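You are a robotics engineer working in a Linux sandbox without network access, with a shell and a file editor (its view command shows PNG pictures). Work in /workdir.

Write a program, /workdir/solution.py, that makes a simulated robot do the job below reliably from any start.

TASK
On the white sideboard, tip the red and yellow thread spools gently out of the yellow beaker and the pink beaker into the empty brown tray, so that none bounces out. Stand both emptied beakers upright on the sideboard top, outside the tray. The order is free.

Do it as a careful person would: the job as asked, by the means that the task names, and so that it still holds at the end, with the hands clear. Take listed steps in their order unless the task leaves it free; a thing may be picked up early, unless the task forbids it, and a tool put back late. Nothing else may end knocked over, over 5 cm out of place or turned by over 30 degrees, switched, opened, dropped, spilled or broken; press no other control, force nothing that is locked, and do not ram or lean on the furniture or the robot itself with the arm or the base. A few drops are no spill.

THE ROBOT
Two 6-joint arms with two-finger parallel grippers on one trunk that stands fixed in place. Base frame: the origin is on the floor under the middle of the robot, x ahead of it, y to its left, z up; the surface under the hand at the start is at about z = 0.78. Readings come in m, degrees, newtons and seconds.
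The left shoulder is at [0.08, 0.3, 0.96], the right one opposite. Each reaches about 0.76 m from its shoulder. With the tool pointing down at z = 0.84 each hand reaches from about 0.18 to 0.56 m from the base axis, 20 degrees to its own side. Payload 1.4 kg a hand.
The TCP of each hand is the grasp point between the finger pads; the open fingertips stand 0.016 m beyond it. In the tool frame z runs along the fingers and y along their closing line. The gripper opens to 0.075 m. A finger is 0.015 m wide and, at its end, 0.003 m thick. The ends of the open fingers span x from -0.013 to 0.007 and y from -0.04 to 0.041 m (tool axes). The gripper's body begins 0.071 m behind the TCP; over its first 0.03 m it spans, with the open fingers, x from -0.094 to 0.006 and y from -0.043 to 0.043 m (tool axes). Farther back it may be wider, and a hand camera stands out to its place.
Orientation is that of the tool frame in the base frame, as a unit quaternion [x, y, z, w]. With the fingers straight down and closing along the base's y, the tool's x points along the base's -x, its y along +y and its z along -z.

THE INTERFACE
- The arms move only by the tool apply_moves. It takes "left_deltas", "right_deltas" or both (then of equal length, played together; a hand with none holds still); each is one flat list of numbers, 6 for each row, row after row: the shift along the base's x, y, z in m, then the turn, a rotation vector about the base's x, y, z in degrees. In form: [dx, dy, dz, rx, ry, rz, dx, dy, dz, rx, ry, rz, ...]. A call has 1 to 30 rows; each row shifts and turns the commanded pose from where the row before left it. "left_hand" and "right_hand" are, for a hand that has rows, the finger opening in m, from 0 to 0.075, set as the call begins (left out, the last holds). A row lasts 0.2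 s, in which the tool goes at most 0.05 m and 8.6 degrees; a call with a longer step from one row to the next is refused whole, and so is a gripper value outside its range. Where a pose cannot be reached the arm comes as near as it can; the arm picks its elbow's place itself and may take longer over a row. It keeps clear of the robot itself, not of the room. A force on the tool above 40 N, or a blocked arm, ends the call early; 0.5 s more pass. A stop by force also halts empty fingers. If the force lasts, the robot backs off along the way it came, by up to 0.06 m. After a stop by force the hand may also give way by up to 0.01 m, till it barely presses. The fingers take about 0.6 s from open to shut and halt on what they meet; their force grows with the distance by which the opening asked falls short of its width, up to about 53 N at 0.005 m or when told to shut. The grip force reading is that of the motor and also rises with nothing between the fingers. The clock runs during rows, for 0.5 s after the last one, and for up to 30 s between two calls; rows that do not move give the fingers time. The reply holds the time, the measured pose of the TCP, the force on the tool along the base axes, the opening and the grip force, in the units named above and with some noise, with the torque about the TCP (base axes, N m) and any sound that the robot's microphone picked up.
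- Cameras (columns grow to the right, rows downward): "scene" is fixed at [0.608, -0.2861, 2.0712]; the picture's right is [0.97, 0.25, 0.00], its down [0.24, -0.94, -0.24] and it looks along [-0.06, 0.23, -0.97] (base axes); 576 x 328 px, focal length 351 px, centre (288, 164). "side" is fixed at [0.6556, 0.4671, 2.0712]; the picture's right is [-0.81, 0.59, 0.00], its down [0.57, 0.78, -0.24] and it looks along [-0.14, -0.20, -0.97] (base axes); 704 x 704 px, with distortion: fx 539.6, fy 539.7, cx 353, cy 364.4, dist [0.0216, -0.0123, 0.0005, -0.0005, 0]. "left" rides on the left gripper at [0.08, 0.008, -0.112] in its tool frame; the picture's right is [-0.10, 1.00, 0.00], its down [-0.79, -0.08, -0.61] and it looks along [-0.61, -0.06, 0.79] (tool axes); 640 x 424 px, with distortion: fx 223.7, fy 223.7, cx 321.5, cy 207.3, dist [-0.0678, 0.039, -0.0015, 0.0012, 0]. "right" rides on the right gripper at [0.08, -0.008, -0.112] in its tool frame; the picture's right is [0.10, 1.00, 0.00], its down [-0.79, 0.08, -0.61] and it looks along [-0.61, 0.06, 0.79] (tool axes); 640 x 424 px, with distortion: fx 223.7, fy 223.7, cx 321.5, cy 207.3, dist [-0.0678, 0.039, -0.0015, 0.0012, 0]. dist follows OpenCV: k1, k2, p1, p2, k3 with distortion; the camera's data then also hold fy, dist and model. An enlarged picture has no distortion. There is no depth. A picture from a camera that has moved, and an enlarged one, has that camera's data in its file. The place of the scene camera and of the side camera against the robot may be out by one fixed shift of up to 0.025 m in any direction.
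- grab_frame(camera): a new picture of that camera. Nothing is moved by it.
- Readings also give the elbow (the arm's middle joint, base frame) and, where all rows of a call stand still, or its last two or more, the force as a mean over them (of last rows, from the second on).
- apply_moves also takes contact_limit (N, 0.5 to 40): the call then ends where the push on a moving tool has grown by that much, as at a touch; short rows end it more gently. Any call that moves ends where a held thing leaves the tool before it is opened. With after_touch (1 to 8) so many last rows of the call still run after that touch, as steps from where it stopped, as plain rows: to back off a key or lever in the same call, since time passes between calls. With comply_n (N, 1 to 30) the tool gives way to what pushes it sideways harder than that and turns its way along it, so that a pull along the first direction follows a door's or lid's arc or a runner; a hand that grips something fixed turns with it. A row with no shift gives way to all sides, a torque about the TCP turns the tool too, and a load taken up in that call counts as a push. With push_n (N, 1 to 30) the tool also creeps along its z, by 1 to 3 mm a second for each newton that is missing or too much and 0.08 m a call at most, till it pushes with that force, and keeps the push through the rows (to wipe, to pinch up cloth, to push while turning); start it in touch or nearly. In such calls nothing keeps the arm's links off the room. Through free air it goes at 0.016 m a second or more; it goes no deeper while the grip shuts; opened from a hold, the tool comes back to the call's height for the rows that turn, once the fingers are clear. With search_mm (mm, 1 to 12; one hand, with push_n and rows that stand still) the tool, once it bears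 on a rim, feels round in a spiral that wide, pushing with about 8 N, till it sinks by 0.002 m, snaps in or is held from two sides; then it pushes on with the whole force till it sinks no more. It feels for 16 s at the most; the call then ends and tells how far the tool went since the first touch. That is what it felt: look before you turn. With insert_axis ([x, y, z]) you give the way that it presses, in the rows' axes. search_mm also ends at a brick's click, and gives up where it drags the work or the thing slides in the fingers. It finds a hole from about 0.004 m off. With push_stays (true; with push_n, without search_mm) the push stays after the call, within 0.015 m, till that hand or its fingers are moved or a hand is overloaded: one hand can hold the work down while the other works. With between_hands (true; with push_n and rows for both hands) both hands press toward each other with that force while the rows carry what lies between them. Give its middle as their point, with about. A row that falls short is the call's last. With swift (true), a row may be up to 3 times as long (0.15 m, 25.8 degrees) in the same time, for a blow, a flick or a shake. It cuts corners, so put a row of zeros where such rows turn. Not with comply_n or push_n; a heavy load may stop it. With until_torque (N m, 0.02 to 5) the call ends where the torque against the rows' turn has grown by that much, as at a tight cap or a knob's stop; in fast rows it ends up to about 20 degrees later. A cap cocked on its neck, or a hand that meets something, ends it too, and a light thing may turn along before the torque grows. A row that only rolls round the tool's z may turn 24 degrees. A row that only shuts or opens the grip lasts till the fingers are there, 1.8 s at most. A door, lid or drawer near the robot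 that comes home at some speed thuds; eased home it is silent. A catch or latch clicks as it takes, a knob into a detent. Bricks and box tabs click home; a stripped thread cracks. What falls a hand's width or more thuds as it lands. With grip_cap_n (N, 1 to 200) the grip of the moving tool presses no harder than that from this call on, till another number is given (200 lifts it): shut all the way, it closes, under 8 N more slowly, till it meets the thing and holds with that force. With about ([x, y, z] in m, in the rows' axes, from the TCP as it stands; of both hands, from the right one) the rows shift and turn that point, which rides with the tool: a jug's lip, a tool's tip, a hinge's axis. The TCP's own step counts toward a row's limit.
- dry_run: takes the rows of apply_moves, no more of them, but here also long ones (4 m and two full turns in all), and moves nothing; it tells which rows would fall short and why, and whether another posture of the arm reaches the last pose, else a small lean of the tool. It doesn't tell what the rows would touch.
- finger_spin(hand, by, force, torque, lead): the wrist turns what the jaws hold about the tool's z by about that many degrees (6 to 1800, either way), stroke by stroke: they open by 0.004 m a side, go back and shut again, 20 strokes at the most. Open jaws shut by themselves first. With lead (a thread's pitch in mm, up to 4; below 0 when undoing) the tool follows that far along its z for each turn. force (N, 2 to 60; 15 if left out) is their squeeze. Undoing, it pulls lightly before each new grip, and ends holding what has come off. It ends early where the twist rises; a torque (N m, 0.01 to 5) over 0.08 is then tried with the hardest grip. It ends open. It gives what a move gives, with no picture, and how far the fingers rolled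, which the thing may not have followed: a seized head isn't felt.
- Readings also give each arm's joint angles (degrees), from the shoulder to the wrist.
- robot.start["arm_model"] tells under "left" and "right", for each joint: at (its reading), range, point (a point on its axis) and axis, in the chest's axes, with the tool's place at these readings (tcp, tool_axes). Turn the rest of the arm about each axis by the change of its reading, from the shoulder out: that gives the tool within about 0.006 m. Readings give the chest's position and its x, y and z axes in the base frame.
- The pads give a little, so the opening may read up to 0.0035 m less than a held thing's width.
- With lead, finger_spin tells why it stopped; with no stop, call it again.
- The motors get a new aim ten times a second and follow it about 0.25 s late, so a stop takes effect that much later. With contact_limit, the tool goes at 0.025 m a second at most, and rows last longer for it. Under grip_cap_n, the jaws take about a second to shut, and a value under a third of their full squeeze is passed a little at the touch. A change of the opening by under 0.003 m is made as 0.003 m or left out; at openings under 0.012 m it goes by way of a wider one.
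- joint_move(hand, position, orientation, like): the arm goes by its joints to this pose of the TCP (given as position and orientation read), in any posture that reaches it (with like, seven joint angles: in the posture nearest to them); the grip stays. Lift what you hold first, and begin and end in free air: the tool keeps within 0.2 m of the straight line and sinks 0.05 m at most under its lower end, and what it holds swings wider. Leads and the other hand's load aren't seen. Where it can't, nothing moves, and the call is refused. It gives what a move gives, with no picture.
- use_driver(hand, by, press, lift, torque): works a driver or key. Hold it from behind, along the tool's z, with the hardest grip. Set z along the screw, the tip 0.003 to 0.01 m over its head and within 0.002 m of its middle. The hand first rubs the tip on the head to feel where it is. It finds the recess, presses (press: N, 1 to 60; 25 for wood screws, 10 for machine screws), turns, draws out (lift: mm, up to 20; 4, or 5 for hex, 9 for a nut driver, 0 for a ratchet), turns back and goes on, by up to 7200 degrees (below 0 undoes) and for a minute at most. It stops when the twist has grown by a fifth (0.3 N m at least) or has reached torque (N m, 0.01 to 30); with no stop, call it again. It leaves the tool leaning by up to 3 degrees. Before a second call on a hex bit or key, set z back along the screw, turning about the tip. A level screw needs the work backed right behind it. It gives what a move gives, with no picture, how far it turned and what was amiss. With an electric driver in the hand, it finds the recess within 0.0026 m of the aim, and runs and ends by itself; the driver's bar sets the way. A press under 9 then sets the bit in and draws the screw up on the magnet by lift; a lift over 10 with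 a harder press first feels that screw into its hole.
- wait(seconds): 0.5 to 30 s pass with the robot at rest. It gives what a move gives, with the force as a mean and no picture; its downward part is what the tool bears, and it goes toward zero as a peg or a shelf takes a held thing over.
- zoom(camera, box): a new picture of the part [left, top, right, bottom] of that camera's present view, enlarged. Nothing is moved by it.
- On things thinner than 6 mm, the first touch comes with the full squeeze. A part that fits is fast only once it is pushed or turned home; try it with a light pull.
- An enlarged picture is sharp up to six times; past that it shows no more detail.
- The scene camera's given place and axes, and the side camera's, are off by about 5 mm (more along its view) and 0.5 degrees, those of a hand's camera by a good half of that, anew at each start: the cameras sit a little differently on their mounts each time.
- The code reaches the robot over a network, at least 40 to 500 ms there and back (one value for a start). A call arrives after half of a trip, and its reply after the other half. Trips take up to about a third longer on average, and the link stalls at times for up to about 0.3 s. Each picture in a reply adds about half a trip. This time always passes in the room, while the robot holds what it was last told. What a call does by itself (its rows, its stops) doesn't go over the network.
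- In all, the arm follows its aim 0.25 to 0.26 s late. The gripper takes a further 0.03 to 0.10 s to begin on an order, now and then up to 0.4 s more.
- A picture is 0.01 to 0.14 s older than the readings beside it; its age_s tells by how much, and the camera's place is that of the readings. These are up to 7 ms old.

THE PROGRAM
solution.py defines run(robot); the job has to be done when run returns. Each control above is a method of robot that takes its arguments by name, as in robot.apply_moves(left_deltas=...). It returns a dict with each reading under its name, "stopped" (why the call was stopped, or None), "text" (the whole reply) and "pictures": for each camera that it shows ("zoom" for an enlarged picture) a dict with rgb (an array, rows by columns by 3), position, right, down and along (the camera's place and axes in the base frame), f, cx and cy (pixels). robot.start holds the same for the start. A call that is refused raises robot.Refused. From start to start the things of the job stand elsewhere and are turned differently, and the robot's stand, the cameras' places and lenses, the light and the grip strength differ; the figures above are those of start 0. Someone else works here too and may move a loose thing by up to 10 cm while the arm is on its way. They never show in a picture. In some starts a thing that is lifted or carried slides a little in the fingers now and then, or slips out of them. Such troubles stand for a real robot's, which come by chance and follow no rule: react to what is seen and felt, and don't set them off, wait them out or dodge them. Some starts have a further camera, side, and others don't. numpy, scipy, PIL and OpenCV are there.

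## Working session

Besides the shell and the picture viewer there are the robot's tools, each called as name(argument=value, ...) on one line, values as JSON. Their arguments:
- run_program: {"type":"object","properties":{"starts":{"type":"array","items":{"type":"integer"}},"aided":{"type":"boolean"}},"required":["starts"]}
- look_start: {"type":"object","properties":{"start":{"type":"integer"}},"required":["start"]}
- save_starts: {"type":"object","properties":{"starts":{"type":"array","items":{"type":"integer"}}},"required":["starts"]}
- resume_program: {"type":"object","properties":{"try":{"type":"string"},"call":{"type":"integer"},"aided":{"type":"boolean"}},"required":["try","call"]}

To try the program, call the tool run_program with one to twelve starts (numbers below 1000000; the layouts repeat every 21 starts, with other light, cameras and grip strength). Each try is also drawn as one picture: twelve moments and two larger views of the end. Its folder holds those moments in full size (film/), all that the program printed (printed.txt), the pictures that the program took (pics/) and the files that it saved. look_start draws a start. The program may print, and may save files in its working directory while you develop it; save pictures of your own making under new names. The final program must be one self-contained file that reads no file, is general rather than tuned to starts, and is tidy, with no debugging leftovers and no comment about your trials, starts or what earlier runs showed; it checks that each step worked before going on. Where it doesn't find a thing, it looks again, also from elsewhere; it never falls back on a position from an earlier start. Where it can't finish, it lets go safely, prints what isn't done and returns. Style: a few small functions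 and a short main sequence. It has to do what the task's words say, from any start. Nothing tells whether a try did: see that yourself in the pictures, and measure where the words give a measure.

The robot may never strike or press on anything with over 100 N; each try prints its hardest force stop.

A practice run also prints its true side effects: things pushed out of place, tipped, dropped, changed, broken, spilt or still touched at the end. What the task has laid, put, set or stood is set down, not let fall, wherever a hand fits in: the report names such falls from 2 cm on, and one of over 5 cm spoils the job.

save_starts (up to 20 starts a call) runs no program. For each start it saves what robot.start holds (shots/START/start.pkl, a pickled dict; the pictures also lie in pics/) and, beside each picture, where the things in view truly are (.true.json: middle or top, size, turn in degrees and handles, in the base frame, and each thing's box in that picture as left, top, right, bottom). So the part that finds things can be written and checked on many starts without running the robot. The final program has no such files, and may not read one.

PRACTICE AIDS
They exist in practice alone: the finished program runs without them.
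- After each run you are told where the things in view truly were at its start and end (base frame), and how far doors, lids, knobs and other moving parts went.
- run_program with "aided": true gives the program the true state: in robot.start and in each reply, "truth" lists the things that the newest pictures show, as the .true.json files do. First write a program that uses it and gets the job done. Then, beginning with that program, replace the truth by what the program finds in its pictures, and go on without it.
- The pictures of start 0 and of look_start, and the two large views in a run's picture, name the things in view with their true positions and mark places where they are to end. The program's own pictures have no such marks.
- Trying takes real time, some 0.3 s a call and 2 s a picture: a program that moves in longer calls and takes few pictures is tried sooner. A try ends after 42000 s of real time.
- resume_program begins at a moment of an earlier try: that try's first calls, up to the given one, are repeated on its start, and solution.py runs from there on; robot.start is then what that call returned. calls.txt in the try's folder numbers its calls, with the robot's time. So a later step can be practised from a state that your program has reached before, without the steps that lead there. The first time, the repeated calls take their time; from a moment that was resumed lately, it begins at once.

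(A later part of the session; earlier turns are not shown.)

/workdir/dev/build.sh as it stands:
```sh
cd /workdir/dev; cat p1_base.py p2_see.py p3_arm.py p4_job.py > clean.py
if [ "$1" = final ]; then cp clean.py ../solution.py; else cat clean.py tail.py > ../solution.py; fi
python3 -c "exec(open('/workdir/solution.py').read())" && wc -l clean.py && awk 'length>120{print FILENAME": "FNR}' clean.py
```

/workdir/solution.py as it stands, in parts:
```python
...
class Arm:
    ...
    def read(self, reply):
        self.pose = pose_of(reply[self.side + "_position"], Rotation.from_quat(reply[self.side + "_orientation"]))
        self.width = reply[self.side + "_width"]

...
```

View /workdir/runs/022_start37/film.png

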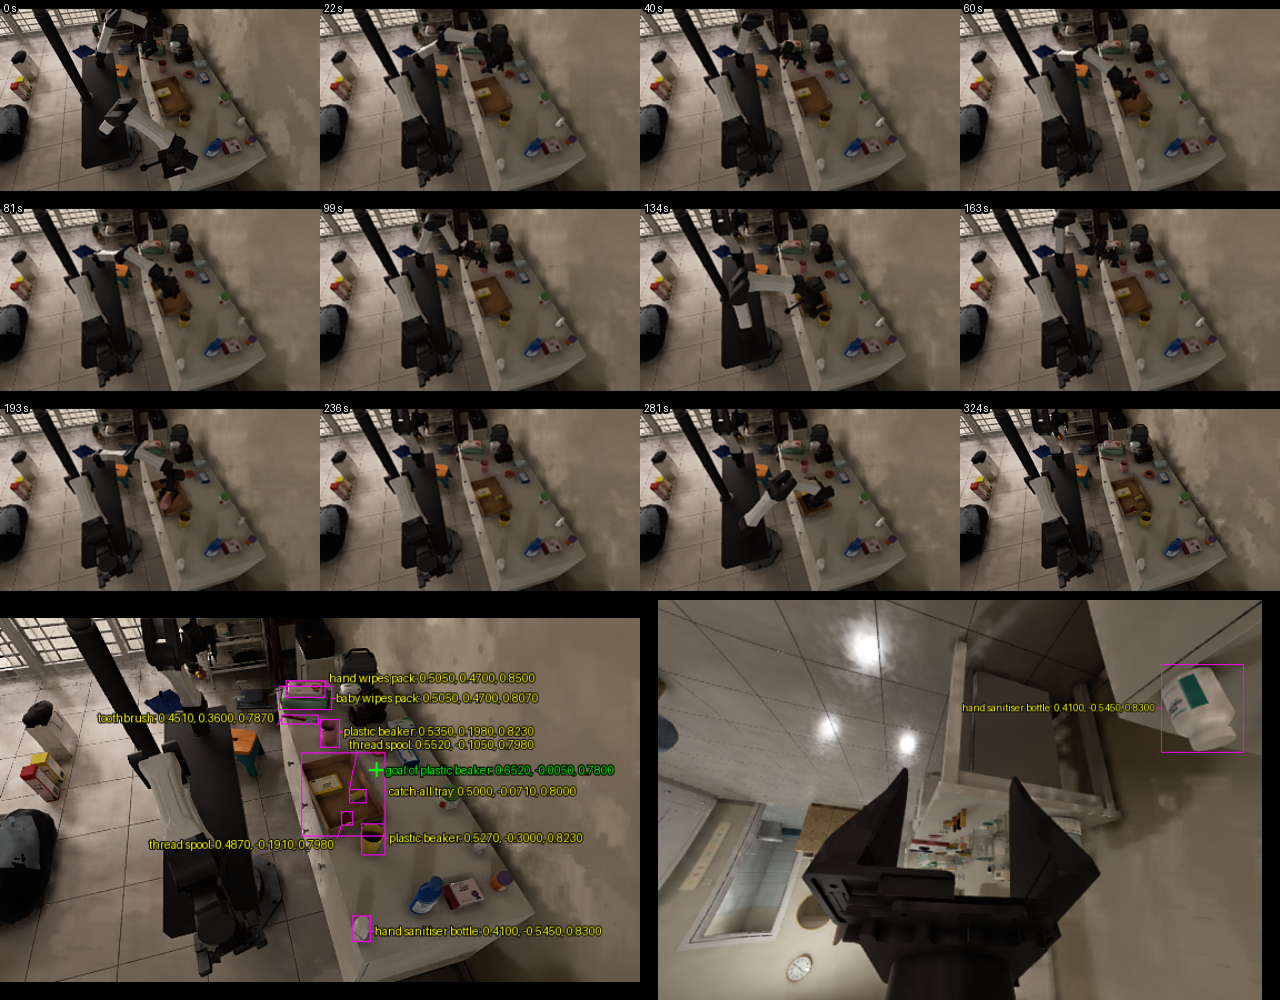

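```bash
cd /workdir && head -90 runs/022_start37/log.txt | cut -c1-170
```

```text
  #0 c3 scene fixed_views/all_views brown tray 0.98 [489, -75, 799] tilt 0 err [-12, -4, -1] true tilt 0
  #1 c4 scene tray_in/note_things brown tray 0.95 [490, -73, 796] tilt 0 err [-11, -2, -4] true tilt 0
  #0 c3 scene fixed_views/all_views pink beaker 1.06 [505, 195, 822] tilt 0 err [-15, -5, -1] true tilt 0
  #0 c3 scene fixed_views/all_views yellow beaker 1.01 [508, -304, 823] tilt 0 err [-12, -4, 0] true tilt 0
empty pink beaker c 4
sight_tray pink beaker c 4
  plan at [559, -54] head -130 lip [40, 50, 59, 69, 78] slack 12
  #2 c7 left look/sight_tray brown tray 0.80 [511, -81, 802] tilt 3 err [10, -10, 2] true tilt 0
  plan at [511, -90] head -130 lip [49, 59, 68, 78, 87] slack 11
  #3 c9 left look/examine pink beaker 0.92 [527, 195, 838] tilt 4 err [7, -5, 15] true tilt 0
take pink beaker c 9
  #4 c11 left look/take pink beaker 0.92 [519, 195, 842] tilt 4 err [-1, -5, 19] true tilt 0
  glide -4,0,-2 1,0,2
  #5 c14 left look/take pink beaker 0.91 [520, 195, 839] tilt 5 err [0, -5, 16] true tilt 0
  glide 1,1,0
  #6 c16 left look/take pink beaker 0.82 [520, 193, 835] tilt 5 err [0, -7, 12] true tilt 0
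  glide 4,0,4
  #7 c20 left look/check pink beaker 0.95 [510, 191, 899] tilt 5 err [-1, -8, 13] true tilt 2
  held [-5, -5, -4] [0, -1] w 0.0663
pour c 20
  plan at [499, -90] head -130 lip [51, 61, 71, 81, 90] slack 5
  #8 c23 left look/check pink beaker 0.98 [531, -80, 887] tilt 83 err [-7, -16, 15] true tilt 78
  held [-6, -5, -4] [2, -1] w 0.0663
  plan at [499, -90] head -130 lip [48, 58, 68, 78, 87] slack 4
  glide 0,-1,1 -1,0,5 1,1,0
  tip 104 true 101 lag 1,1,-4 off [20, 6, -19] spool (17, 106) f [-3.5, 6.8, -0.6]
  tip 110 true 106 lag 1,-1,-1 off [20, 4, -16] spool (17, 112) f [0.0, 0.5, 1.0]
  tip 116 true 113 lag 1,1,-4 off [20, 5, -20] spool (17, 118) f [-1.9, 4.2, 1.1]
  tip 122 true 119 lag 1,1,-1 off [22, 3, -18] spool (18, 124) f [1.1, -1.2, 0.0]
  tip 128 true 125 lag -1,0,-10 off [20, 2, -28] spool (18, 131) f [2.2, -4.9, -2.6]
put c 37
  #11 c39 left look/check pink beaker 0.96 [518, 194, 901] tilt 1 err [1, -6, 12] true tilt 5
  held [-3, -5, -4] [0, 0] w 0.0659
  glide -1,-1,0 0,0,1
  STOP call 43 stopped in row 14 (left hand): the force on the tool changed by as much as was asked; the commanded pose now lies on the row's line, as far along as the to
  lowered 23 force [-0.2, 0.2, 0.0] w 0.0655
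  #12 c47 scene fixed_views/all_views brown tray 0.99 [488, -74, 798] tilt 0 err [-12, -3, -2] true tilt 0
  #13 c48 scene tray_in/note_things brown tray 0.95 [489, -73, 796] tilt 0 err [-11, -2, -4] true tilt 0
  #12 c47 scene fixed_views/all_views pink beaker 1.05 [513, 195, 822] tilt 0 err [-14, -4, -1] true tilt 0
  #12 c47 scene fixed_views/all_views yellow beaker 1.01 [508, -304, 824] tilt 0 err [-12, -4, 1] true tilt 0
  #14 c49 side fixed_views/all_views brown tray 0.86 [497, -72, 801] tilt 0 err [-3, -1, 1] true tilt 0
  #15 c50 side tray_in/note_things brown tray 0.88 [498, -70, 806] tilt 0 err [-2, 1, 6] true tilt 0
  #16 c52 left look/all_views brown tray 0.96 [507, -87, 809] tilt 4 err [7, -16, 9] true tilt 0
  #17 c54 left look/all_views brown tray 0.73 [494, -67, 786] tilt 4 err [-6, 4, -14] true tilt 0
  #18 c57 right look/all_views brown tray 0.84 [507, -58, 808] tilt 3 err [7, 13, 8] true tilt 0
  #19 c59 right look/all_views brown tray 0.98 [519, -71, 813] tilt 2 err [19, 0, 13] true tilt 0
empty pink beaker c 60
sight_tray pink beaker c 60
  plan at [442, -159] head 40 lip [40, 50, 59, 69, 78, 86, 95] slack 5
  #20 c63 left look/sight_tray brown tray 0.99 [512, -92, 809] tilt 5 err [12, -21, 9] true tilt 0
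  plan at [421, -162] head 50 lip [43, 41, 50, 60, 70, 79, 89] slack 2
  #21 c65 left look/examine pink beaker 0.96 [531, 194, 839] tilt 4 err [4, -5, 16] true tilt 0
take pink beaker c 65
  #22 c67 left look/take pink beaker 0.93 [529, 194, 841] tilt 6 err [2, -5, 18] true tilt 0
  glide -5,0,-3 0,-1,1
  #23 c70 left look/take pink beaker 0.92 [526, 195, 839] tilt 5 err [-1, -4, 16] true tilt 0
  glide 1,0,3
  #24 c72 left look/take pink beaker 0.85 [526, 192, 836] tilt 6 err [-1, -7, 13] true tilt 0
  glide -1,1,-1
  #25 c76 left look/check pink beaker 0.74 [523, 190, 903] tilt 6 err [-1, -8, 13] true tilt 1
  held [1, -5, 0] [3, -2] w 0.0647
pour c 76
  plan at [421, -174] head 50 lip [43, 41, 45, 55, 64, 74, 84] slack 4
  #26 c78 left look/check pink beaker 0.87 [416, -204, 885] tilt 79 err [-5, -22, 10] true tilt 77
  held [0, -5, 0] [5, -2] w 0.0647
  plan at [421, -174] head 50 lip [43, 41, 41, 51, 60, 70, 81] slack 2
  glide -2,2,-10 0,-1,8 -2,0,-4
  tip 104 true 99 lag 1,-2,5 off [7, 2, 0] spool (17, 104) f [-2.6, 1.4, 0.2]
  tip 110 true 105 lag 0,-1,-3 off [6, 1, -6] spool (18, 110) f [-2.1, -0.2, 0.2]
  tip 116 true 111 lag 2,1,2 off [4, 0, 0] spool (17, 116) f [-5.9, 4.1, 0.1]
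  tip 122 true 118 lag -1,-3,-3 off [-2, -6, -6] spool (157, 90) f [2.4, -2.3, 0.6]
  tip 128 true 124 lag -1,0,-6 off [-4, -6, -10] spool (159, 90) f [3.0, -1.8, 0.0]
  tip 134 true 130 lag 2,0,7 off [-6, -10, 4] spool (172, 90) f [-6.0, 2.5, 0.5]
  tip 141 true 136 lag 0,0,-2 off [-4, -9, -5] spool (167, 90) f [4.4, -1.8, -1.3]
put c 93
  #29 c95 left look/check pink beaker 0.76 [523, 192, 899] tilt 6 err [0, -7, 11] true tilt 6
  held [3, -5, 0] [5, -1] w 0.0644
  glide -3,-2,1 0,-2,0
  STOP call 99 stopped in row 14 (left hand): the force on the tool changed by as much as was asked; the commanded pose now lies on the row's line, as far along as the to
  lowered 26 force [-0.9, -0.5, -1.5] w 0.0644
  #30 c103 scene fixed_views/all_views brown tray 0.98 [488, -74, 799] tilt 0 err [-12, -3, -1] true tilt 0
  #31 c104 scene tray_in/note_things brown tray 0.95 [489, -73, 796] tilt 0 err [-11, -2, -4] true tilt 0
  #30 c103 scene fixed_views/all_views pink beaker 1.05 [521, 192, 823] tilt 0 err [-14, -6, 0] true tilt 0
  #30 c103 scene fixed_views/all_views yellow beaker 1.01 [508, -304, 823] tilt 0 err [-12, -4, 0] true tilt 0
  #31 c104 scene tray_in/note_things yellow spool 0.83 [541, -108, 794] tilt 90 err [-11, -3, -4] true tilt 90
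  #31 c104 scene tray_in/note_things spool end 0.51 
empty yellow beaker c 104
sight_tray yellow beaker c 104
  plan at [456, -97] head -80 lip [22, 31, 41, 52, 63] slack 21
  #32 c106 right look/sight_tray brown tray 0.97 [504, -70, 802] tilt 1 err [4, 1, 2] true tilt 0
```

```bash
cd /workdir && grep -n "plan at\|tip \|held" runs/022_start36/log.txt | cut -c1-170 | head -40
```

```text
7:  plan at [493, -126] head 50 lip [48, 50, 59, 69, 78] slack 16
9:  plan at [493, -126] head 50 lip [48, 50, 59, 69, 78] slack 13
19:  held [7, -3, -16] [-12, -1] w 0.0659
21:  plan at [481, -126] head 50 lip [67, 77, 87, 97, 106] slack 3
23:  held [7, -2, -13] [-17, -2] w 0.0655
24:  plan at [488, -46] head 70 lip [52, 62, 73, 84, 105] slack 6
26:  held [7, -2, -13] [-18, -2] w 0.0655
27:  plan at [504, -23] head 80 lip [60, 71, 81, 91, 106] slack 6
29:  tip 104 true 103 lag 1,-2,-1 off [9, -6, 4] spool (17, 108) f [0.9, -0.8, 1.5]
30:  tip 110 true 109 lag 0,-1,2 off [8, -4, 7] spool (17, 114) f [0.7, 0.0, 0.5]
31:  tip 116 true 115 lag -2,-1,0 off [7, -4, 6] spool (149, 180) f [-5.3, -0.6, 1.6]
32:  tip 122 true 121 lag -1,0,0 off [9, -2, 6] spool (153, 180) f [-6.6, -0.2, 0.8]
33:  tip 128 true 127 lag 0,0,-1 off [9, -1, 6] spool (163, 180) f [-5.8, -1.6, 1.0]
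36:  held [10, -2, -11] [-23, -1] w 0.0651
47:  plan at [592, -140] head 120 lip [31, 31, 41, 52, 62] slack 12
49:  plan at [571, -126] head 130 lip [23, 31, 41, 52, 63] slack 13
59:  held [-5, 0, -2] [0, 0] w 0.0651
61:  plan at [571, -126] head 130 lip [27, 35, 46, 57, 67] slack 13
63:  held [-5, 0, -2] [0, 0] w 0.0651
64:  plan at [571, -126] head 130 lip [28, 35, 46, 57, 67] slack 13
66:  tip 104 true 103 lag 1,0,4 off [0, -9, -1] spool (17, 108) f [-1.4, -2.9, 1.2]
67:  tip 110 true 109 lag 2,1,2 off [1, -8, -2] spool (18, 114) f [-1.3, -1.7, 1.9]
68:  tip 116 true 115 lag 1,-1,-2 off [1, -11, -7] spool (97, 180) f [1.8, 0.1, 0.9]
69:  tip 122 true 121 lag 0,-1,-1 off [-1, -11, -5] spool (101, 180) f [-2.9, -4.9, 0.9]
70:  tip 128 true 127 lag -1,0,1 off [0, -11, -3] spool (110, 180) f [-3.2, -5.6, 0.5]
73:  held [1, 0, 1] [-4, 1] w 0.0644
```

```bash
cd /workdir && cat dev/mkstage.py; ls -d runs/021*; for s in 45 51; do tail -3 runs/021_start$s/printed.txt; done
```

```text
# usage: mkstage.py start:carry:part ...
import sys,os
from common import *
plan=[]
for a in sys.argv[1:]:
    s,n,p=a.split(':'); plan.append(([t for t in truth(int(s)%21) if 'tray' in t['name']][0]['centre'],(int(n),float(p))))
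os.system('sh /workdir/dev/build.sh')
open('/workdir/solution.py','a').write(open('/workdir/dev/stage.py').read().replace('= PLAN','= '+repr(plan)))
runs/021_start39
runs/021_start43
runs/021_start45
runs/021_start47
runs/021_start50
runs/021_start51
the right arm was stopped: out of reach
the right arm was stopped: out of reach
Not done: the red spool was not seen in the tray; the yellow beaker was not seen standing beside it
staged drop
the pink beaker has moved as the hand came near
Done: both spools are in the tray, both beakers stand.
```

```bash
cd /workdir/dev && cat stage.py && python3 mkstage.py 45:4:0.05 51:1:0.05 52:1:0.5 53:4:0.5 54:0:0 55:4:0.9
```

```text
# ---- practice only: lets go of the load during one carry, to exercise the recovery steps
_PLAN = PLAN
_carry0, _follow0 = Load.carry, Arm.follow
def _carry(s, layout, goal):
    _ST['carries'] = _ST.get('carries', 0) + 1
    _ST['drop'] = _ST['scenario'][1] if _ST['carries'] == _ST['scenario'][0] else None
    _carry0(s, layout, goal)
def _follow(s, poses, *a, **k):
    part = _ST.pop('drop', None)
    if part is None: return _follow0(s, poses, *a, **k)
    _follow0(s, poses[:int(part * len(poses))], *a, **k)
    _follow0(s, [], rest=5, **{s.side + '_hand': OPEN}); s.grip()
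    _say('  STAGED drop', [(t['name'], _r(t['centre']), t['tilt']) for t in _things(_ST['reply']) if 'beaker' in t['name'] or 'spool' in t['name']])
    raise Trouble('staged drop')
Load.carry, Arm.follow = _carry, _follow
_run1 = run
def run(robot):
    c = [t for t in _things(robot.start) if 'tray' in t['name']][0]['centre']
    _ST['scenario'] = min(_PLAN, key=lambda p: norm(np.subtract(p[0], c)))[1]
    _run1(robot)
_plan1 = plan_pour
def plan_pour(layout, load, near):
    h = _plan1(layout, load, near)
    if _ST['scenario'][0] == 0 and not layout.pours and load.arm.shut:
        b = h[4] @ load.held; h = shift(*(layout.homes[load.thing] + [0.01, 0] - b[:2, 3] - 0.07 * b[:2, 2])) @ h
    return h
_stand1 = stand
def stand(layout, load):
    if _ST['scenario'][0] == 0 and not _ST.get('told'):
        _ST['told'] = True
        sp = [t for t in _things(_ST['reply']) if 'spool' in t['name'] and t['centre'][1] > 0.1]
        if sp: layout.poses[SPOOLS[0]] = resting(SPOOLS[0], *sp[0]['centre'][:2], np.eye(4))
    _stand1(layout, load)
1016 clean.py
```

run_program(starts=[45,51,52,53,54,55], aided=true)

```text
start 45: the program ran to its end; ended at 552 s after 253 calls; force stops 0; side effects: none; picture: runs/023_start45/film.png
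truly, at the start (base frame, m): plastic beaker middle [0.47, -0.25, 0.823], turned 0.0 degrees; catch-all tray middle [0.497, -0.081, 0.8], turned 5.0 degrees; thread spool middle [0.47, -0.25, 0.809], turned 0.0 degrees; sideboard top top [0.602, 0.045, 0.78], turned -90.0 degrees; plastic beaker middle [0.47, 0.25, 0.823], turned 0.0 degrees; thread spool middle [0.47, 0.25, 0.809], turned 0.0 degrees; toothbrush middle [0.401, 0.41, 0.787], turned -30.0 degrees; hand sanitiser bottle middle [0.36, -0.495, 0.83], turned -60.0 degrees; hand wipes pack middle [0.455, 0.52, 0.85], turned -15.0 degrees; baby oil bottle middle [0.55, -0.47, 0.868], turned 0.0 degrees; baby wipes pack middle [0.455, 0.52, 0.807], turned 160.0 degrees; carved money toad middle [0.685, 0.35, 0.845], turned 0.0 degrees; cotton pads pack middle [0.645, 0.462, 0.825], turned -5.0 degrees; sticky notes pack middle [0.533, -0.035, 0.795], turned 95.0 degrees; tape roll middle [0.66, 0.15, 0.792], turned 0.0 degrees; card wallet case middle [0.68, -0.47, 0.791], turned 0.0 degrees
truly, at the end (base frame, m): plastic beaker middle [0.494, -0.263, 0.823], turned 88.0 degrees; catch-all tray middle [0.496, -0.08, 0.8], turned 5.0 degrees; thread spool middle [0.676, -0.204, 0.794], turned -64.0 degrees; sideboard top top [0.602, 0.045, 0.78], turned -90.0 degrees; plastic beaker middle [0.478, 0.249, 0.823], turned 0.0 degrees; thread spool middle [0.482, -0.044, 0.798], turned 5.0 degrees; hand sanitiser bottle middle [0.36, -0.495, 0.83], turned -60.0 degrees; ballpoint pen middle [0.4, 0.637, 0.784], turned 5.0 degrees; hand wipes pack middle [0.455, 0.52, 0.85], turned -15.0 degrees; toothbrush middle [0.401, 0.41, 0.787], turned -30.0 degrees; baby wipes pack middle [0.455, 0.52, 0.807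], turned 160.0 degrees
truly, parts that move: sideboard near door turns from 0 (shut) to 100 (open) degrees: 0 at the start, 0 to 0 on the way, 0 at the end; sideboard top drawer slides from 0 (shut) to 363 (open) mm: 0 at the start, 0 to 0 on the way, 0 at the end; sideboard second drawer slides from 0 (shut) to 363 (open) mm: 0 at the start, 0 to 0 on the way, 0 at the end
staged drop
the right arm was stopped: stopped in row 9 (right hand): the held thing left the tool; the commanded pose is now the measured one
there is no way to grip the red spool
there is no way to grip the red spool
there is no way to grip the red spool
there is no way to grip the red spool
there is no way to grip the red spool
there is no way to grip the red spool
Not done: the red spool was not seen in the tray

start 51: the program ran to its end; ended at 357 s after 144 calls; force stops 0; side effects: none; picture: runs/023_start51/film.png
truly, at the start (base frame, m): plastic beaker middle [0.52, -0.25, 0.823], turned 0.0 degrees; catch-all tray middle [0.508, -0.029, 0.8], turned 109.0 degrees; thread spool middle [0.52, -0.25, 0.809], turned 0.0 degrees; sideboard top top [0.652, 0.045, 0.78], turned -90.0 degrees; plastic beaker middle [0.52, 0.25, 0.823], turned 0.0 degrees; thread spool middle [0.52, 0.25, 0.809], turned 0.0 degrees; toothbrush middle [0.451, 0.41, 0.787], turned -30.0 degrees; hand sanitiser bottle middle [0.41, -0.495, 0.83], turned -60.0 degrees; hand wipes pack middle [0.505, 0.52, 0.85], turned -15.0 degrees; baby wipes pack middle [0.505, 0.52, 0.807], turned 160.0 degrees; baby oil bottle middle [0.6, -0.47, 0.868], turned 0.0 degrees; sticky notes pack middle [0.455, -0.004, 0.795], turned -161.0 degrees; cotton pads pack middle [0.695, 0.462, 0.825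], turned -5.0 degrees; carved money toad middle [0.735, 0.35, 0.845], turned 0.0 degrees; ballpoint pen middle [0.45, 0.637, 0.784], turned 5.0 degrees; tape roll middle [0.71, 0.15, 0.792], turned 0.0 degrees
truly, at the end (base frame, m): plastic beaker middle [0.54, -0.263, 0.823], turned -2.0 degrees; catch-all tray middle [0.508, -0.029, 0.8], turned 109.0 degrees; thread spool middle [0.511, -0.047, 0.809], turned -81.0 degrees; sideboard top top [0.652, 0.045, 0.78], turned -90.0 degrees; plastic beaker middle [0.528, 0.267, 0.823], turned -79.0 degrees; thread spool middle [0.554, -0.013, 0.798], turned -37.0 degrees; hand sanitiser bottle middle [0.41, -0.495, 0.83], turned -60.0 degrees; ballpoint pen middle [0.45, 0.637, 0.784], turned 5.0 degrees; hand wipes pack middle [0.505, 0.52, 0.85], turned -15.0 degrees; toothbrush middle [0.451, 0.41, 0.787], turned -30.0 degrees; baby wipes pack middle [0.505, 0.52, 0.807], turned 160.0 degrees
truly, parts that move: sideboard near door turns from 0 (shut) to 100 (open) degrees: 0 at the start, 0 to 0 on the way, 0 at the end; sideboard top drawer slides from 0 (shut) to 363 (open) mm: 0 at the start, 0 to 0 on the way, 0 at the end
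staged drop
Done: both spools are in the tray, both beakers stand.

start 52: the program ran to its end; ended at 271 s after 116 calls; force stops 0; side effects: none; picture: runs/023_start52/film.png
truly, at the start (base frame, m): plastic beaker middle [0.52, -0.2, 0.823], turned 0.0 degrees; catch-all tray middle [0.511, 0.023, 0.8], turned -95.0 degrees; thread spool middle [0.52, -0.2, 0.809], turned 0.0 degrees; sideboard top top [0.652, 0.095, 0.78], turned -90.0 degrees; plastic beaker middle [0.52, 0.3, 0.823], turned 0.0 degrees; thread spool middle [0.52, 0.3, 0.809], turned 0.0 degrees; hand sanitiser bottle middle [0.41, -0.445, 0.83], turned -60.0 degrees; toothbrush middle [0.451, 0.46, 0.787], turned -30.0 degrees; baby oil bottle middle [0.6, -0.42, 0.868], turned 0.0 degrees; hand wipes pack middle [0.505, 0.57, 0.85], turned -15.0 degrees; baby wipes pack middle [0.505, 0.57, 0.807], turned 160.0 degrees; sticky notes pack middle [0.549, -0.021, 0.795], turned -5.0 degrees; tape roll middle [0.71, 0.2, 0.792], turned 0.0 degrees; carved money toad middle [0.735, 0.4, 0.845], turned 0.0 degrees; card wallet case middle [0.73, -0.42, 0.791], turned 0.0 degrees; cotton pads pack middle [0.695, 0.512, 0.825], turned -5.0 degrees
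truly, at the end (base frame, m): plastic beaker middle [0.523, -0.21, 0.823], turned 0.0 degrees; catch-all tray middle [0.511, 0.023, 0.8], turned -95.0 degrees; thread spool middle [0.5, -0.08, 0.798], turned 34.0 degrees; sideboard top top [0.652, 0.095, 0.78], turned -90.0 degrees; plastic beaker middle [0.584, 0.282, 0.823], turned -15.0 degrees; thread spool middle [0.516, 0.045, 0.798], turned 129.0 degrees; hand sanitiser bottle middle [0.41, -0.445, 0.83], turned -60.0 degrees; toothbrush middle [0.451, 0.46, 0.787], turned -30.0 degrees; ballpoint pen middle [0.45, 0.687, 0.784], turned 5.0 degrees; hand wipes pack middle [0.505, 0.57, 0.85], turned -15.0 degrees
truly, parts that move: sideboard near door turns from 0 (shut) to 100 (open) degrees: 0 at the start, 0 to 0 on the way, 0 at the end; sideboard top drawer slides from 0 (shut) to 363 (open) mm: 0 at the start, 0 to 0 on the way, 0 at the end; sideboard second drawer slides from 0 (shut) to 363 (open) mm: 0 at the start, 0 to 0 on the way, 0 at the end
staged drop
Done: both spools are in the tray, both beakers stand.

start 53: the program ran to its end; ended at 322 s after 138 calls; force stops 0; side effects: none; picture: runs/023_start53/film.png
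truly, at the start (base frame, m): plastic beaker middle [0.52, -0.2, 0.823], turned 0.0 degrees; catch-all tray middle [0.545, -0.047, 0.8], turned 3.0 degrees; thread spool middle [0.52, -0.2, 0.809], turned 0.0 degrees; sideboard top top [0.652, 0.095, 0.78], turned -90.0 degrees; plastic beaker middle [0.52, 0.3, 0.823], turned 0.0 degrees; thread spool middle [0.52, 0.3, 0.809], turned 0.0 degrees; hand sanitiser bottle middle [0.41, -0.445, 0.83], turned -60.0 degrees; toothbrush middle [0.451, 0.46, 0.787], turned -30.0 degrees; baby oil bottle middle [0.6, -0.42, 0.868], turned 0.0 degrees; hand wipes pack middle [0.505, 0.57, 0.85], turned -15.0 degrees; baby wipes pack middle [0.505, 0.57, 0.807], turned 160.0 degrees; tape roll middle [0.71, 0.2, 0.792], turned 0.0 degrees; carved money toad middle [0.735, 0.4, 0.845], turned 0.0 degrees; sticky notes pack middle [0.583, -0.003, 0.795], turned 93.0 degrees; card wallet case middle [0.73, -0.42, 0.791], turned 0.0 degrees; cotton pads pack middle [0.695, 0.512, 0.825], turned -5.0 degrees
truly, at the end (base frame, m): plastic beaker middle [0.546, -0.207, 0.823], turned 0.0 degrees; catch-all tray middle [0.545, -0.047, 0.8], turned 2.0 degrees; thread spool middle [0.456, -0.085, 0.809], turned 146.0 degrees; sideboard top top [0.652, 0.095, 0.78], turned -90.0 degrees; plastic beaker middle [0.529, 0.3, 0.823], turned 53.0 degrees; thread spool middle [0.503, 0.01, 0.798], turned -18.0 degrees; hand sanitiser bottle middle [0.41, -0.445, 0.83], turned -60.0 degrees; toothbrush middle [0.451, 0.46, 0.787], turned -30.0 degrees; hand wipes pack middle [0.505, 0.57, 0.85], turned -15.0 degrees; ballpoint pen middle [0.45, 0.687, 0.784], turned 5.0 degrees; baby wipes pack middle [0.505, 0.57, 0.807], turned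 160.0 degrees
truly, parts that move: sideboard near door turns from 0 (shut) to 100 (open) degrees: 0 at the start, 0 to 0 on the way, 0 at the end; sideboard top drawer slides from 0 (shut) to 363 (open) mm: 0 at the start, 0 to 0 on the way, 0 at the end; sideboard far door turns from 0 (shut) to 100 (open) degrees: 0 at the start, 0 to 0 on the way, 0 at the end
staged drop
Done: both spools are in the tray, both beakers stand.

start 54: the program ran to its end; ended at 320 s after 133 calls; force stops 0; side effects: none; picture: runs/023_start54/film.png
truly, at the start (base frame, m): plastic beaker middle [0.57, -0.25, 0.823], turned 0.0 degrees; catch-all tray middle [0.531, -0.039, 0.8], turned -89.0 degrees; thread spool middle [0.57, -0.25, 0.809], turned 0.0 degrees; sideboard top top [0.702, 0.045, 0.78], turned -90.0 degrees; plastic beaker middle [0.57, 0.25, 0.823], turned 0.0 degrees; thread spool middle [0.57, 0.25, 0.809], turned 0.0 degrees; toothbrush middle [0.501, 0.41, 0.787], turned -30.0 degrees; hand sanitiser bottle middle [0.46, -0.495, 0.83], turned -60.0 degrees; hand wipes pack middle [0.555, 0.52, 0.85], turned -15.0 degrees; baby wipes pack middle [0.555, 0.52, 0.807], turned 160.0 degrees; sticky notes pack middle [0.573, -0.079, 0.795], turned 1.0 degrees; baby oil bottle middle [0.65, -0.47, 0.868], turned 0.0 degrees; ballpoint pen middle [0.5, 0.637, 0.784], turned 5.0 degrees; cotton pads pack middle [0.745, 0.462, 0.825], turned -5.0 degrees; carved money toad middle [0.785, 0.35, 0.845], turned 0.0 degrees; tape roll middle [0.76, 0.15, 0.792], turned 0.0 degrees
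truly, at the end (base frame, m): plastic beaker middle [0.584, -0.262, 0.823], turned -23.0 degrees; catch-all tray middle [0.531, -0.039, 0.8], turned -89.0 degrees; thread spool middle [0.538, -0.021, 0.808], turned 156.0 degrees; sideboard top top [0.702, 0.045, 0.78], turned -90.0 degrees; plastic beaker middle [0.571, 0.291, 0.823], turned 2.0 degrees; thread spool middle [0.632, 0.239, 0.794], turned -17.0 degrees; hand sanitiser bottle middle [0.46, -0.495, 0.83], turned -60.0 degrees
truly, parts that move: sideboard near door turns from 0 (shut) to 100 (open) degrees: 0 at the start, 0 to 0 on the way, 0 at the end; sideboard top drawer slides from 0 (shut) to 363 (open) mm: 0 at the start, 0 to 0 on the way, 0 at the end; sideboard second drawer slides from 0 (shut) to 363 (open) mm: 0 at the start, 0 to 0 on the way, 0 at the end
there is no way to grip the yellow spool
there is no way to grip the yellow spool
there is no way to grip the yellow spool
there is no way to grip the yellow spool
there is no way to grip the yellow spool
there is no way to grip the yellow spool
Not done: the yellow spool was not seen in the tray

start 55: the program ran to its end; ended at 408 s after 164 calls; force stops 0; side effects: none; picture: runs/023_start55/film.png
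truly, at the start (base frame, m): plastic beaker middle [0.52, -0.25, 0.823], turned 0.0 degrees; catch-all tray middle [0.497, 0.037, 0.8], turned -96.0 degrees; thread spool middle [0.52, -0.25, 0.809], turned 0.0 degrees; sideboard top top [0.652, 0.045, 0.78], turned -90.0 degrees; plastic beaker middle [0.52, 0.25, 0.823], turned 0.0 degrees; thread spool middle [0.52, 0.25, 0.809], turned 0.0 degrees; toothbrush middle [0.451, 0.41, 0.787], turned -30.0 degrees; hand sanitiser bottle middle [0.41, -0.495, 0.83], turned -60.0 degrees; hand wipes pack middle [0.505, 0.52, 0.85], turned -15.0 degrees; baby wipes pack middle [0.505, 0.52, 0.807], turned 160.0 degrees; baby oil bottle middle [0.6, -0.47, 0.868], turned 0.0 degrees; sticky notes pack middle [0.534, -0.007, 0.795], turned -6.0 degrees; cotton pads pack middle [0.695, 0.462, 0.825], turned -5.0 degrees; carved money toad middle [0.735, 0.35, 0.845], turned 0.0 degrees; ballpoint pen middle [0.45, 0.637, 0.784], turned 5.0 degrees; tape roll middle [0.71, 0.15, 0.792], turned 0.0 degrees
truly, at the end (base frame, m): plastic beaker middle [0.535, -0.244, 0.823], turned -22.0 degrees; catch-all tray middle [0.497, 0.037, 0.8], turned -96.0 degrees; thread spool middle [0.46, -0.085, 0.812], turned 92.0 degrees; sideboard top top [0.652, 0.045, 0.78], turned -90.0 degrees; plastic beaker middle [0.538, 0.258, 0.823], turned 0.0 degrees; thread spool middle [0.489, 0.095, 0.798], turned -128.0 degrees; hand sanitiser bottle middle [0.41, -0.495, 0.83], turned -60.0 degrees; ballpoint pen middle [0.45, 0.637, 0.784], turned 5.0 degrees; hand wipes pack middle [0.505, 0.52, 0.85], turned -15.0 degrees; toothbrush middle [0.451, 0.41, 0.787], turned -30.0 degrees
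truly, parts that move: sideboard near door turns from 0 (shut) to 100 (open) degrees: 0 at the start, 0 to 0 on the way, 0 at the end; sideboard top drawer slides from 0 (shut) to 363 (open) mm: 0 at the start, 0 to 0 on the way, 0 at the end; sideboard second drawer slides from 0 (shut) to 363 (open) mm: 0 at the start, 0 to 0 on the way, 0 at the end
staged drop
the right arm was stopped: stopped in row 23 (right hand): the held thing left the tool; the commanded pose is now the measured one
Done: both spools are in the tray, both beakers stand.
```

```bash
cd /workdir && python3 dev/brief.py 023; grep -n "STAGED\|left the tool\|^empty\|^raise\|^gather\|spool [01]\.[6-9]\|TROUBLE\|held" runs/023_start45/log.txt | cut -c1-190 | head -70
```

```text
45 eP eY rY rY rY rY gR gR gR gR gR gR eY | out118@45 off[-5,-11,4] lag9 ; lip30 ; out103@31 off[-4,7,-5] lag-1 | low 27,21,28,23,28,24 tray 0.97,1.01,1.01 ck  
     TROUBLE in empty staged drop
     STOP call 109 stopped in row 9 (right hand): the held thing left the tool; the commanded pose is now the measu
     TROUBLE in take the right arm was stopped: stopped in row 9 (right hand): the held thing left the tool; the co
     TROUBLE in raise_fallen the right arm was stopped: stopped in row 9 (right hand): the held thing left the tool
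     TROUBLE in gather there is no way to grip the red spool
     TROUBLE in gather there is no way to grip the red spool
     TROUBLE in gather there is no way to grip the red spool
     TROUBLE in gather there is no way to grip the red spool
     TROUBLE in gather there is no way to grip the red spool
     TROUBLE in gather there is no way to grip the red spool
51 eP rP eP eY | lip54 ; out114@49 off[1,-2,-2] lag5 ; out114@38 off[8,8,3] lag3 | low 19,28,25 tray 0.95,0.96,0.89 ck  
     TROUBLE in empty staged drop
52 eP eP eY | lip29 ; out118@40 off[-11,4,-6] lag2 ; out113@44 off[1,5,-3] lag1 | low 22,24 tray 1.00,1.00,1.00 ck  
     TROUBLE in empty staged drop
53 rY eP rP eY | out116@45 off[3,-13,9] lag7 ; out114@35 off[-2,4,-1] lag2 | low 38,25,30 tray 0.99,0.98 ck  
     TROUBLE in empty staged drop
54 eP gY gY gY gY gY gY eY | out111@56 off[67,207,-36] lag-29 ; out112@41 off[27,2,-1] lag3 | low 26,27 tray 0.96,0.93 ck  
     TROUBLE in gather there is no way to grip the yellow spool
     TROUBLE in gather there is no way to grip the yellow spool
     TROUBLE in gather there is no way to grip the yellow spool
     TROUBLE in gather there is no way to grip the yellow spool
     TROUBLE in gather there is no way to grip the yellow spool
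     TROUBLE in gather there is no way to grip the yellow spool
55 eP eY rY rY eY | out101@58 off[-12,0,-4] lag1 ; lip38 ; out115@52 off[-4,10,-3] lag-1 | low 24,35,23 tray 0.96,0.98,0.99 ck  
     TROUBLE in empty staged drop
     STOP call 89 stopped in row 23 (right hand): the held thing left the tool; the commanded pose is now the measu
     TROUBLE in put the right arm was stopped: stopped in row 23 (right hand): the held thing left the tool; the co
     TROUBLE in raise_fallen the right arm was stopped: stopped in row 23 (right hand): the held thing left the too
5:empty pink beaker c 4
19:  held [-3, 0, -3] [6, -2] w 0.066
23:  held [-3, 0, -2] [5, -1] w 0.066
33:  held [-2, 0, -2] [3, -4] w 0.0648
41:  #13 c46 scene tray_in/note_things yellow spool 0.78 [469, -28, 793] tilt 90 err [-13, 16, -5] true tilt 90
42:empty yellow beaker c 46
56:  held [-1, -1, 1] [2, 1] w 0.0646
59:  STAGED drop [('plastic beaker', [549, -264, 810], 86), ('thread spool', [565, -259, 797], 91), ('plastic beaker', [478, 249, 823], 0), ('thread spool', [482, -44, 798], 90)]
60:  TROUBLE in pour staged drop
61:  TROUBLE in empty staged drop
69:raise_fallen yellow beaker c 72
79:  held [-11, 0, 4] [58, 0] w 0.0665
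82:  held [-12, 0, 4] [59, 1] w 0.0665
91:raise_fallen yellow beaker c 97
100:  STOP call 109 stopped in row 9 (right hand): the held thing left the tool; the commanded pose is now the measured one
101:  TROUBLE in take the right arm was stopped: stopped in row 9 (right hand): the held thing left the tool; the commanded pose is now the measured one
102:  TROUBLE in raise_fallen the right arm was stopped: stopped in row 9 (right hand): the held thing left the tool; the commanded pose is now the measured one
112:raise_fallen yellow beaker c 119
122:  held [5, 1, 4] [15, 2] w 0.0655
125:  held [7, 0, 4] [13, 0] w 0.0646
134:raise_fallen yellow beaker c 144
144:  held [9, 1, 1] [1, 1] w 0.0665
147:  held [9, 1, 0] [3, 0] w 0.0665
156:gather red spool c 170
157:  #53 c172 right look/examine red spool 0.79 [679, -200, 785] tilt 90 err [3, 4, -9] true tilt 90
159:  TROUBLE in take there is no way to grip the red spool
160:  TROUBLE in gather there is no way to grip the red spool
168:gather red spool c 177
169:  #56 c179 right look/examine red spool 0.72 [677, -201, 787] tilt 90 err [1, 3, -7] true tilt 90
171:  TROUBLE in take there is no way to grip the red spool
172:  TROUBLE in gather there is no way to grip the red spool
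180:gather red spool c 184
181:  #59 c186 right look/examine red spool 0.72 [676, -201, 788] tilt 90 err [0, 3, -6] true tilt 90
183:  TROUBLE in take there is no way to grip the red spool
184:  TROUBLE in gather there is no way to grip the red spool
192:gather red spool c 191
193:  #62 c193 right look/examine red spool 0.72 [677, -200, 787] tilt 90 err [1, 4, -7] true tilt 90
195:  TROUBLE in take there is no way to grip the red spool
196:  TROUBLE in gather there is no way to grip the red spool
204:gather red spool c 198
205:  #65 c200 right look/examine red spool 0.72 [676, -201, 788] tilt 90 err [0, 3, -6] true tilt 90
207:  TROUBLE in take there is no way to grip the red spool
208:  TROUBLE in gather there is no way to grip the red spool
216:gather red spool c 205
217:  #68 c207 right look/examine red spool 0.72 [676, -200, 788] tilt 90 err [0, 4, -6] true tilt 90
219:  TROUBLE in take there is no way to grip the red spool
220:  TROUBLE in gather there is no way to grip the red spool
228:empty yellow beaker c 212
242:  held [-3, 0, -2] [-1, 0] w 0.0667
246:  held [-4, -1, -2] [-1, 0] w 0.066
256:  held [-3, 0, -2] [0, 0] w 0.066
```

View /workdir/runs/023_start45/film.png

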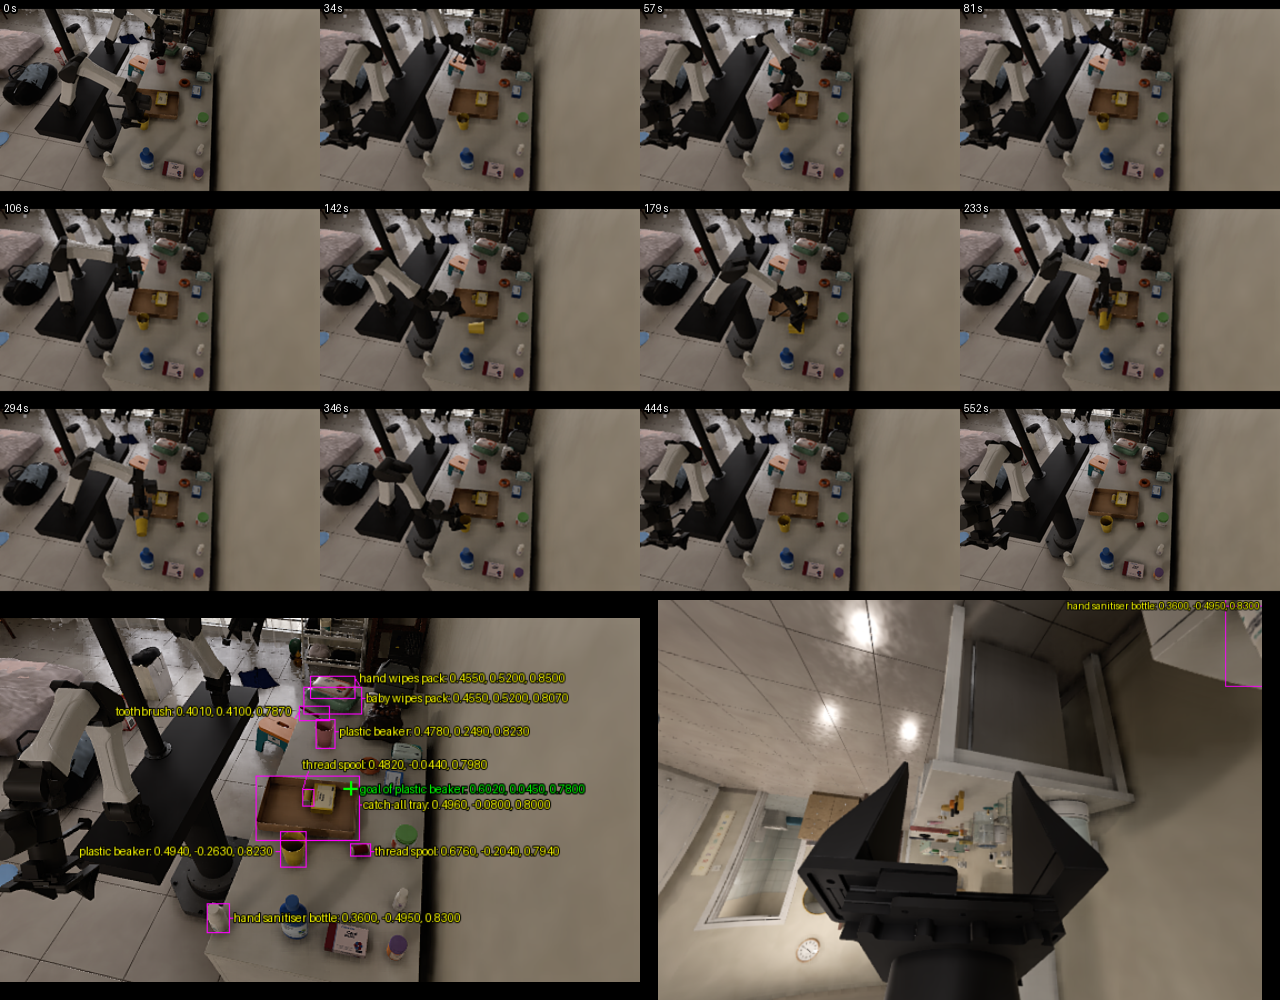

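```bash
cd /workdir && sh dev/build.sh final && (python3 -m pyflakes solution.py 2>&1 || true) && python3 - <<'E'
import ast,re
src=open('/workdir/solution.py').read()
t=ast.parse(src)
names=set()
for n in ast.walk(t):
    if isinstance(n,(ast.FunctionDef,ast.ClassDef)): names.add(n.name)
for n in t.body:
    if isinstance(n,ast.Assign):
        for x in ast.walk(n.targets[0]):
            if isinstance(x,ast.Name): names.add(x.id)
    if isinstance(n,(ast.Import,ast.ImportFrom)):
        for a in n.names: names.add(a.asname or a.name)
print('used once:',[n for n in names if len(re.findall(r'\b'+n+r'\b',src))<2])
print([ (n.name,n.end_lineno-n.lineno+1) for n in ast.walk(t) if isinstance(n,ast.FunctionDef) and n.end_lineno-n.lineno>20])
print(re.findall(r'truth|open\(|pickle|debug|trial|aided',src))
E
cp solution.py dev/final_v1.py; md5sum solution.py
```

```text
1016 clean.py
python3.13: No module named pyflakes
used once: ['run']
[('plan_pour', 24), ('__init__', 23)]
[]
fc621f30eddd315748b3b08b1724dab9  solution.py
```

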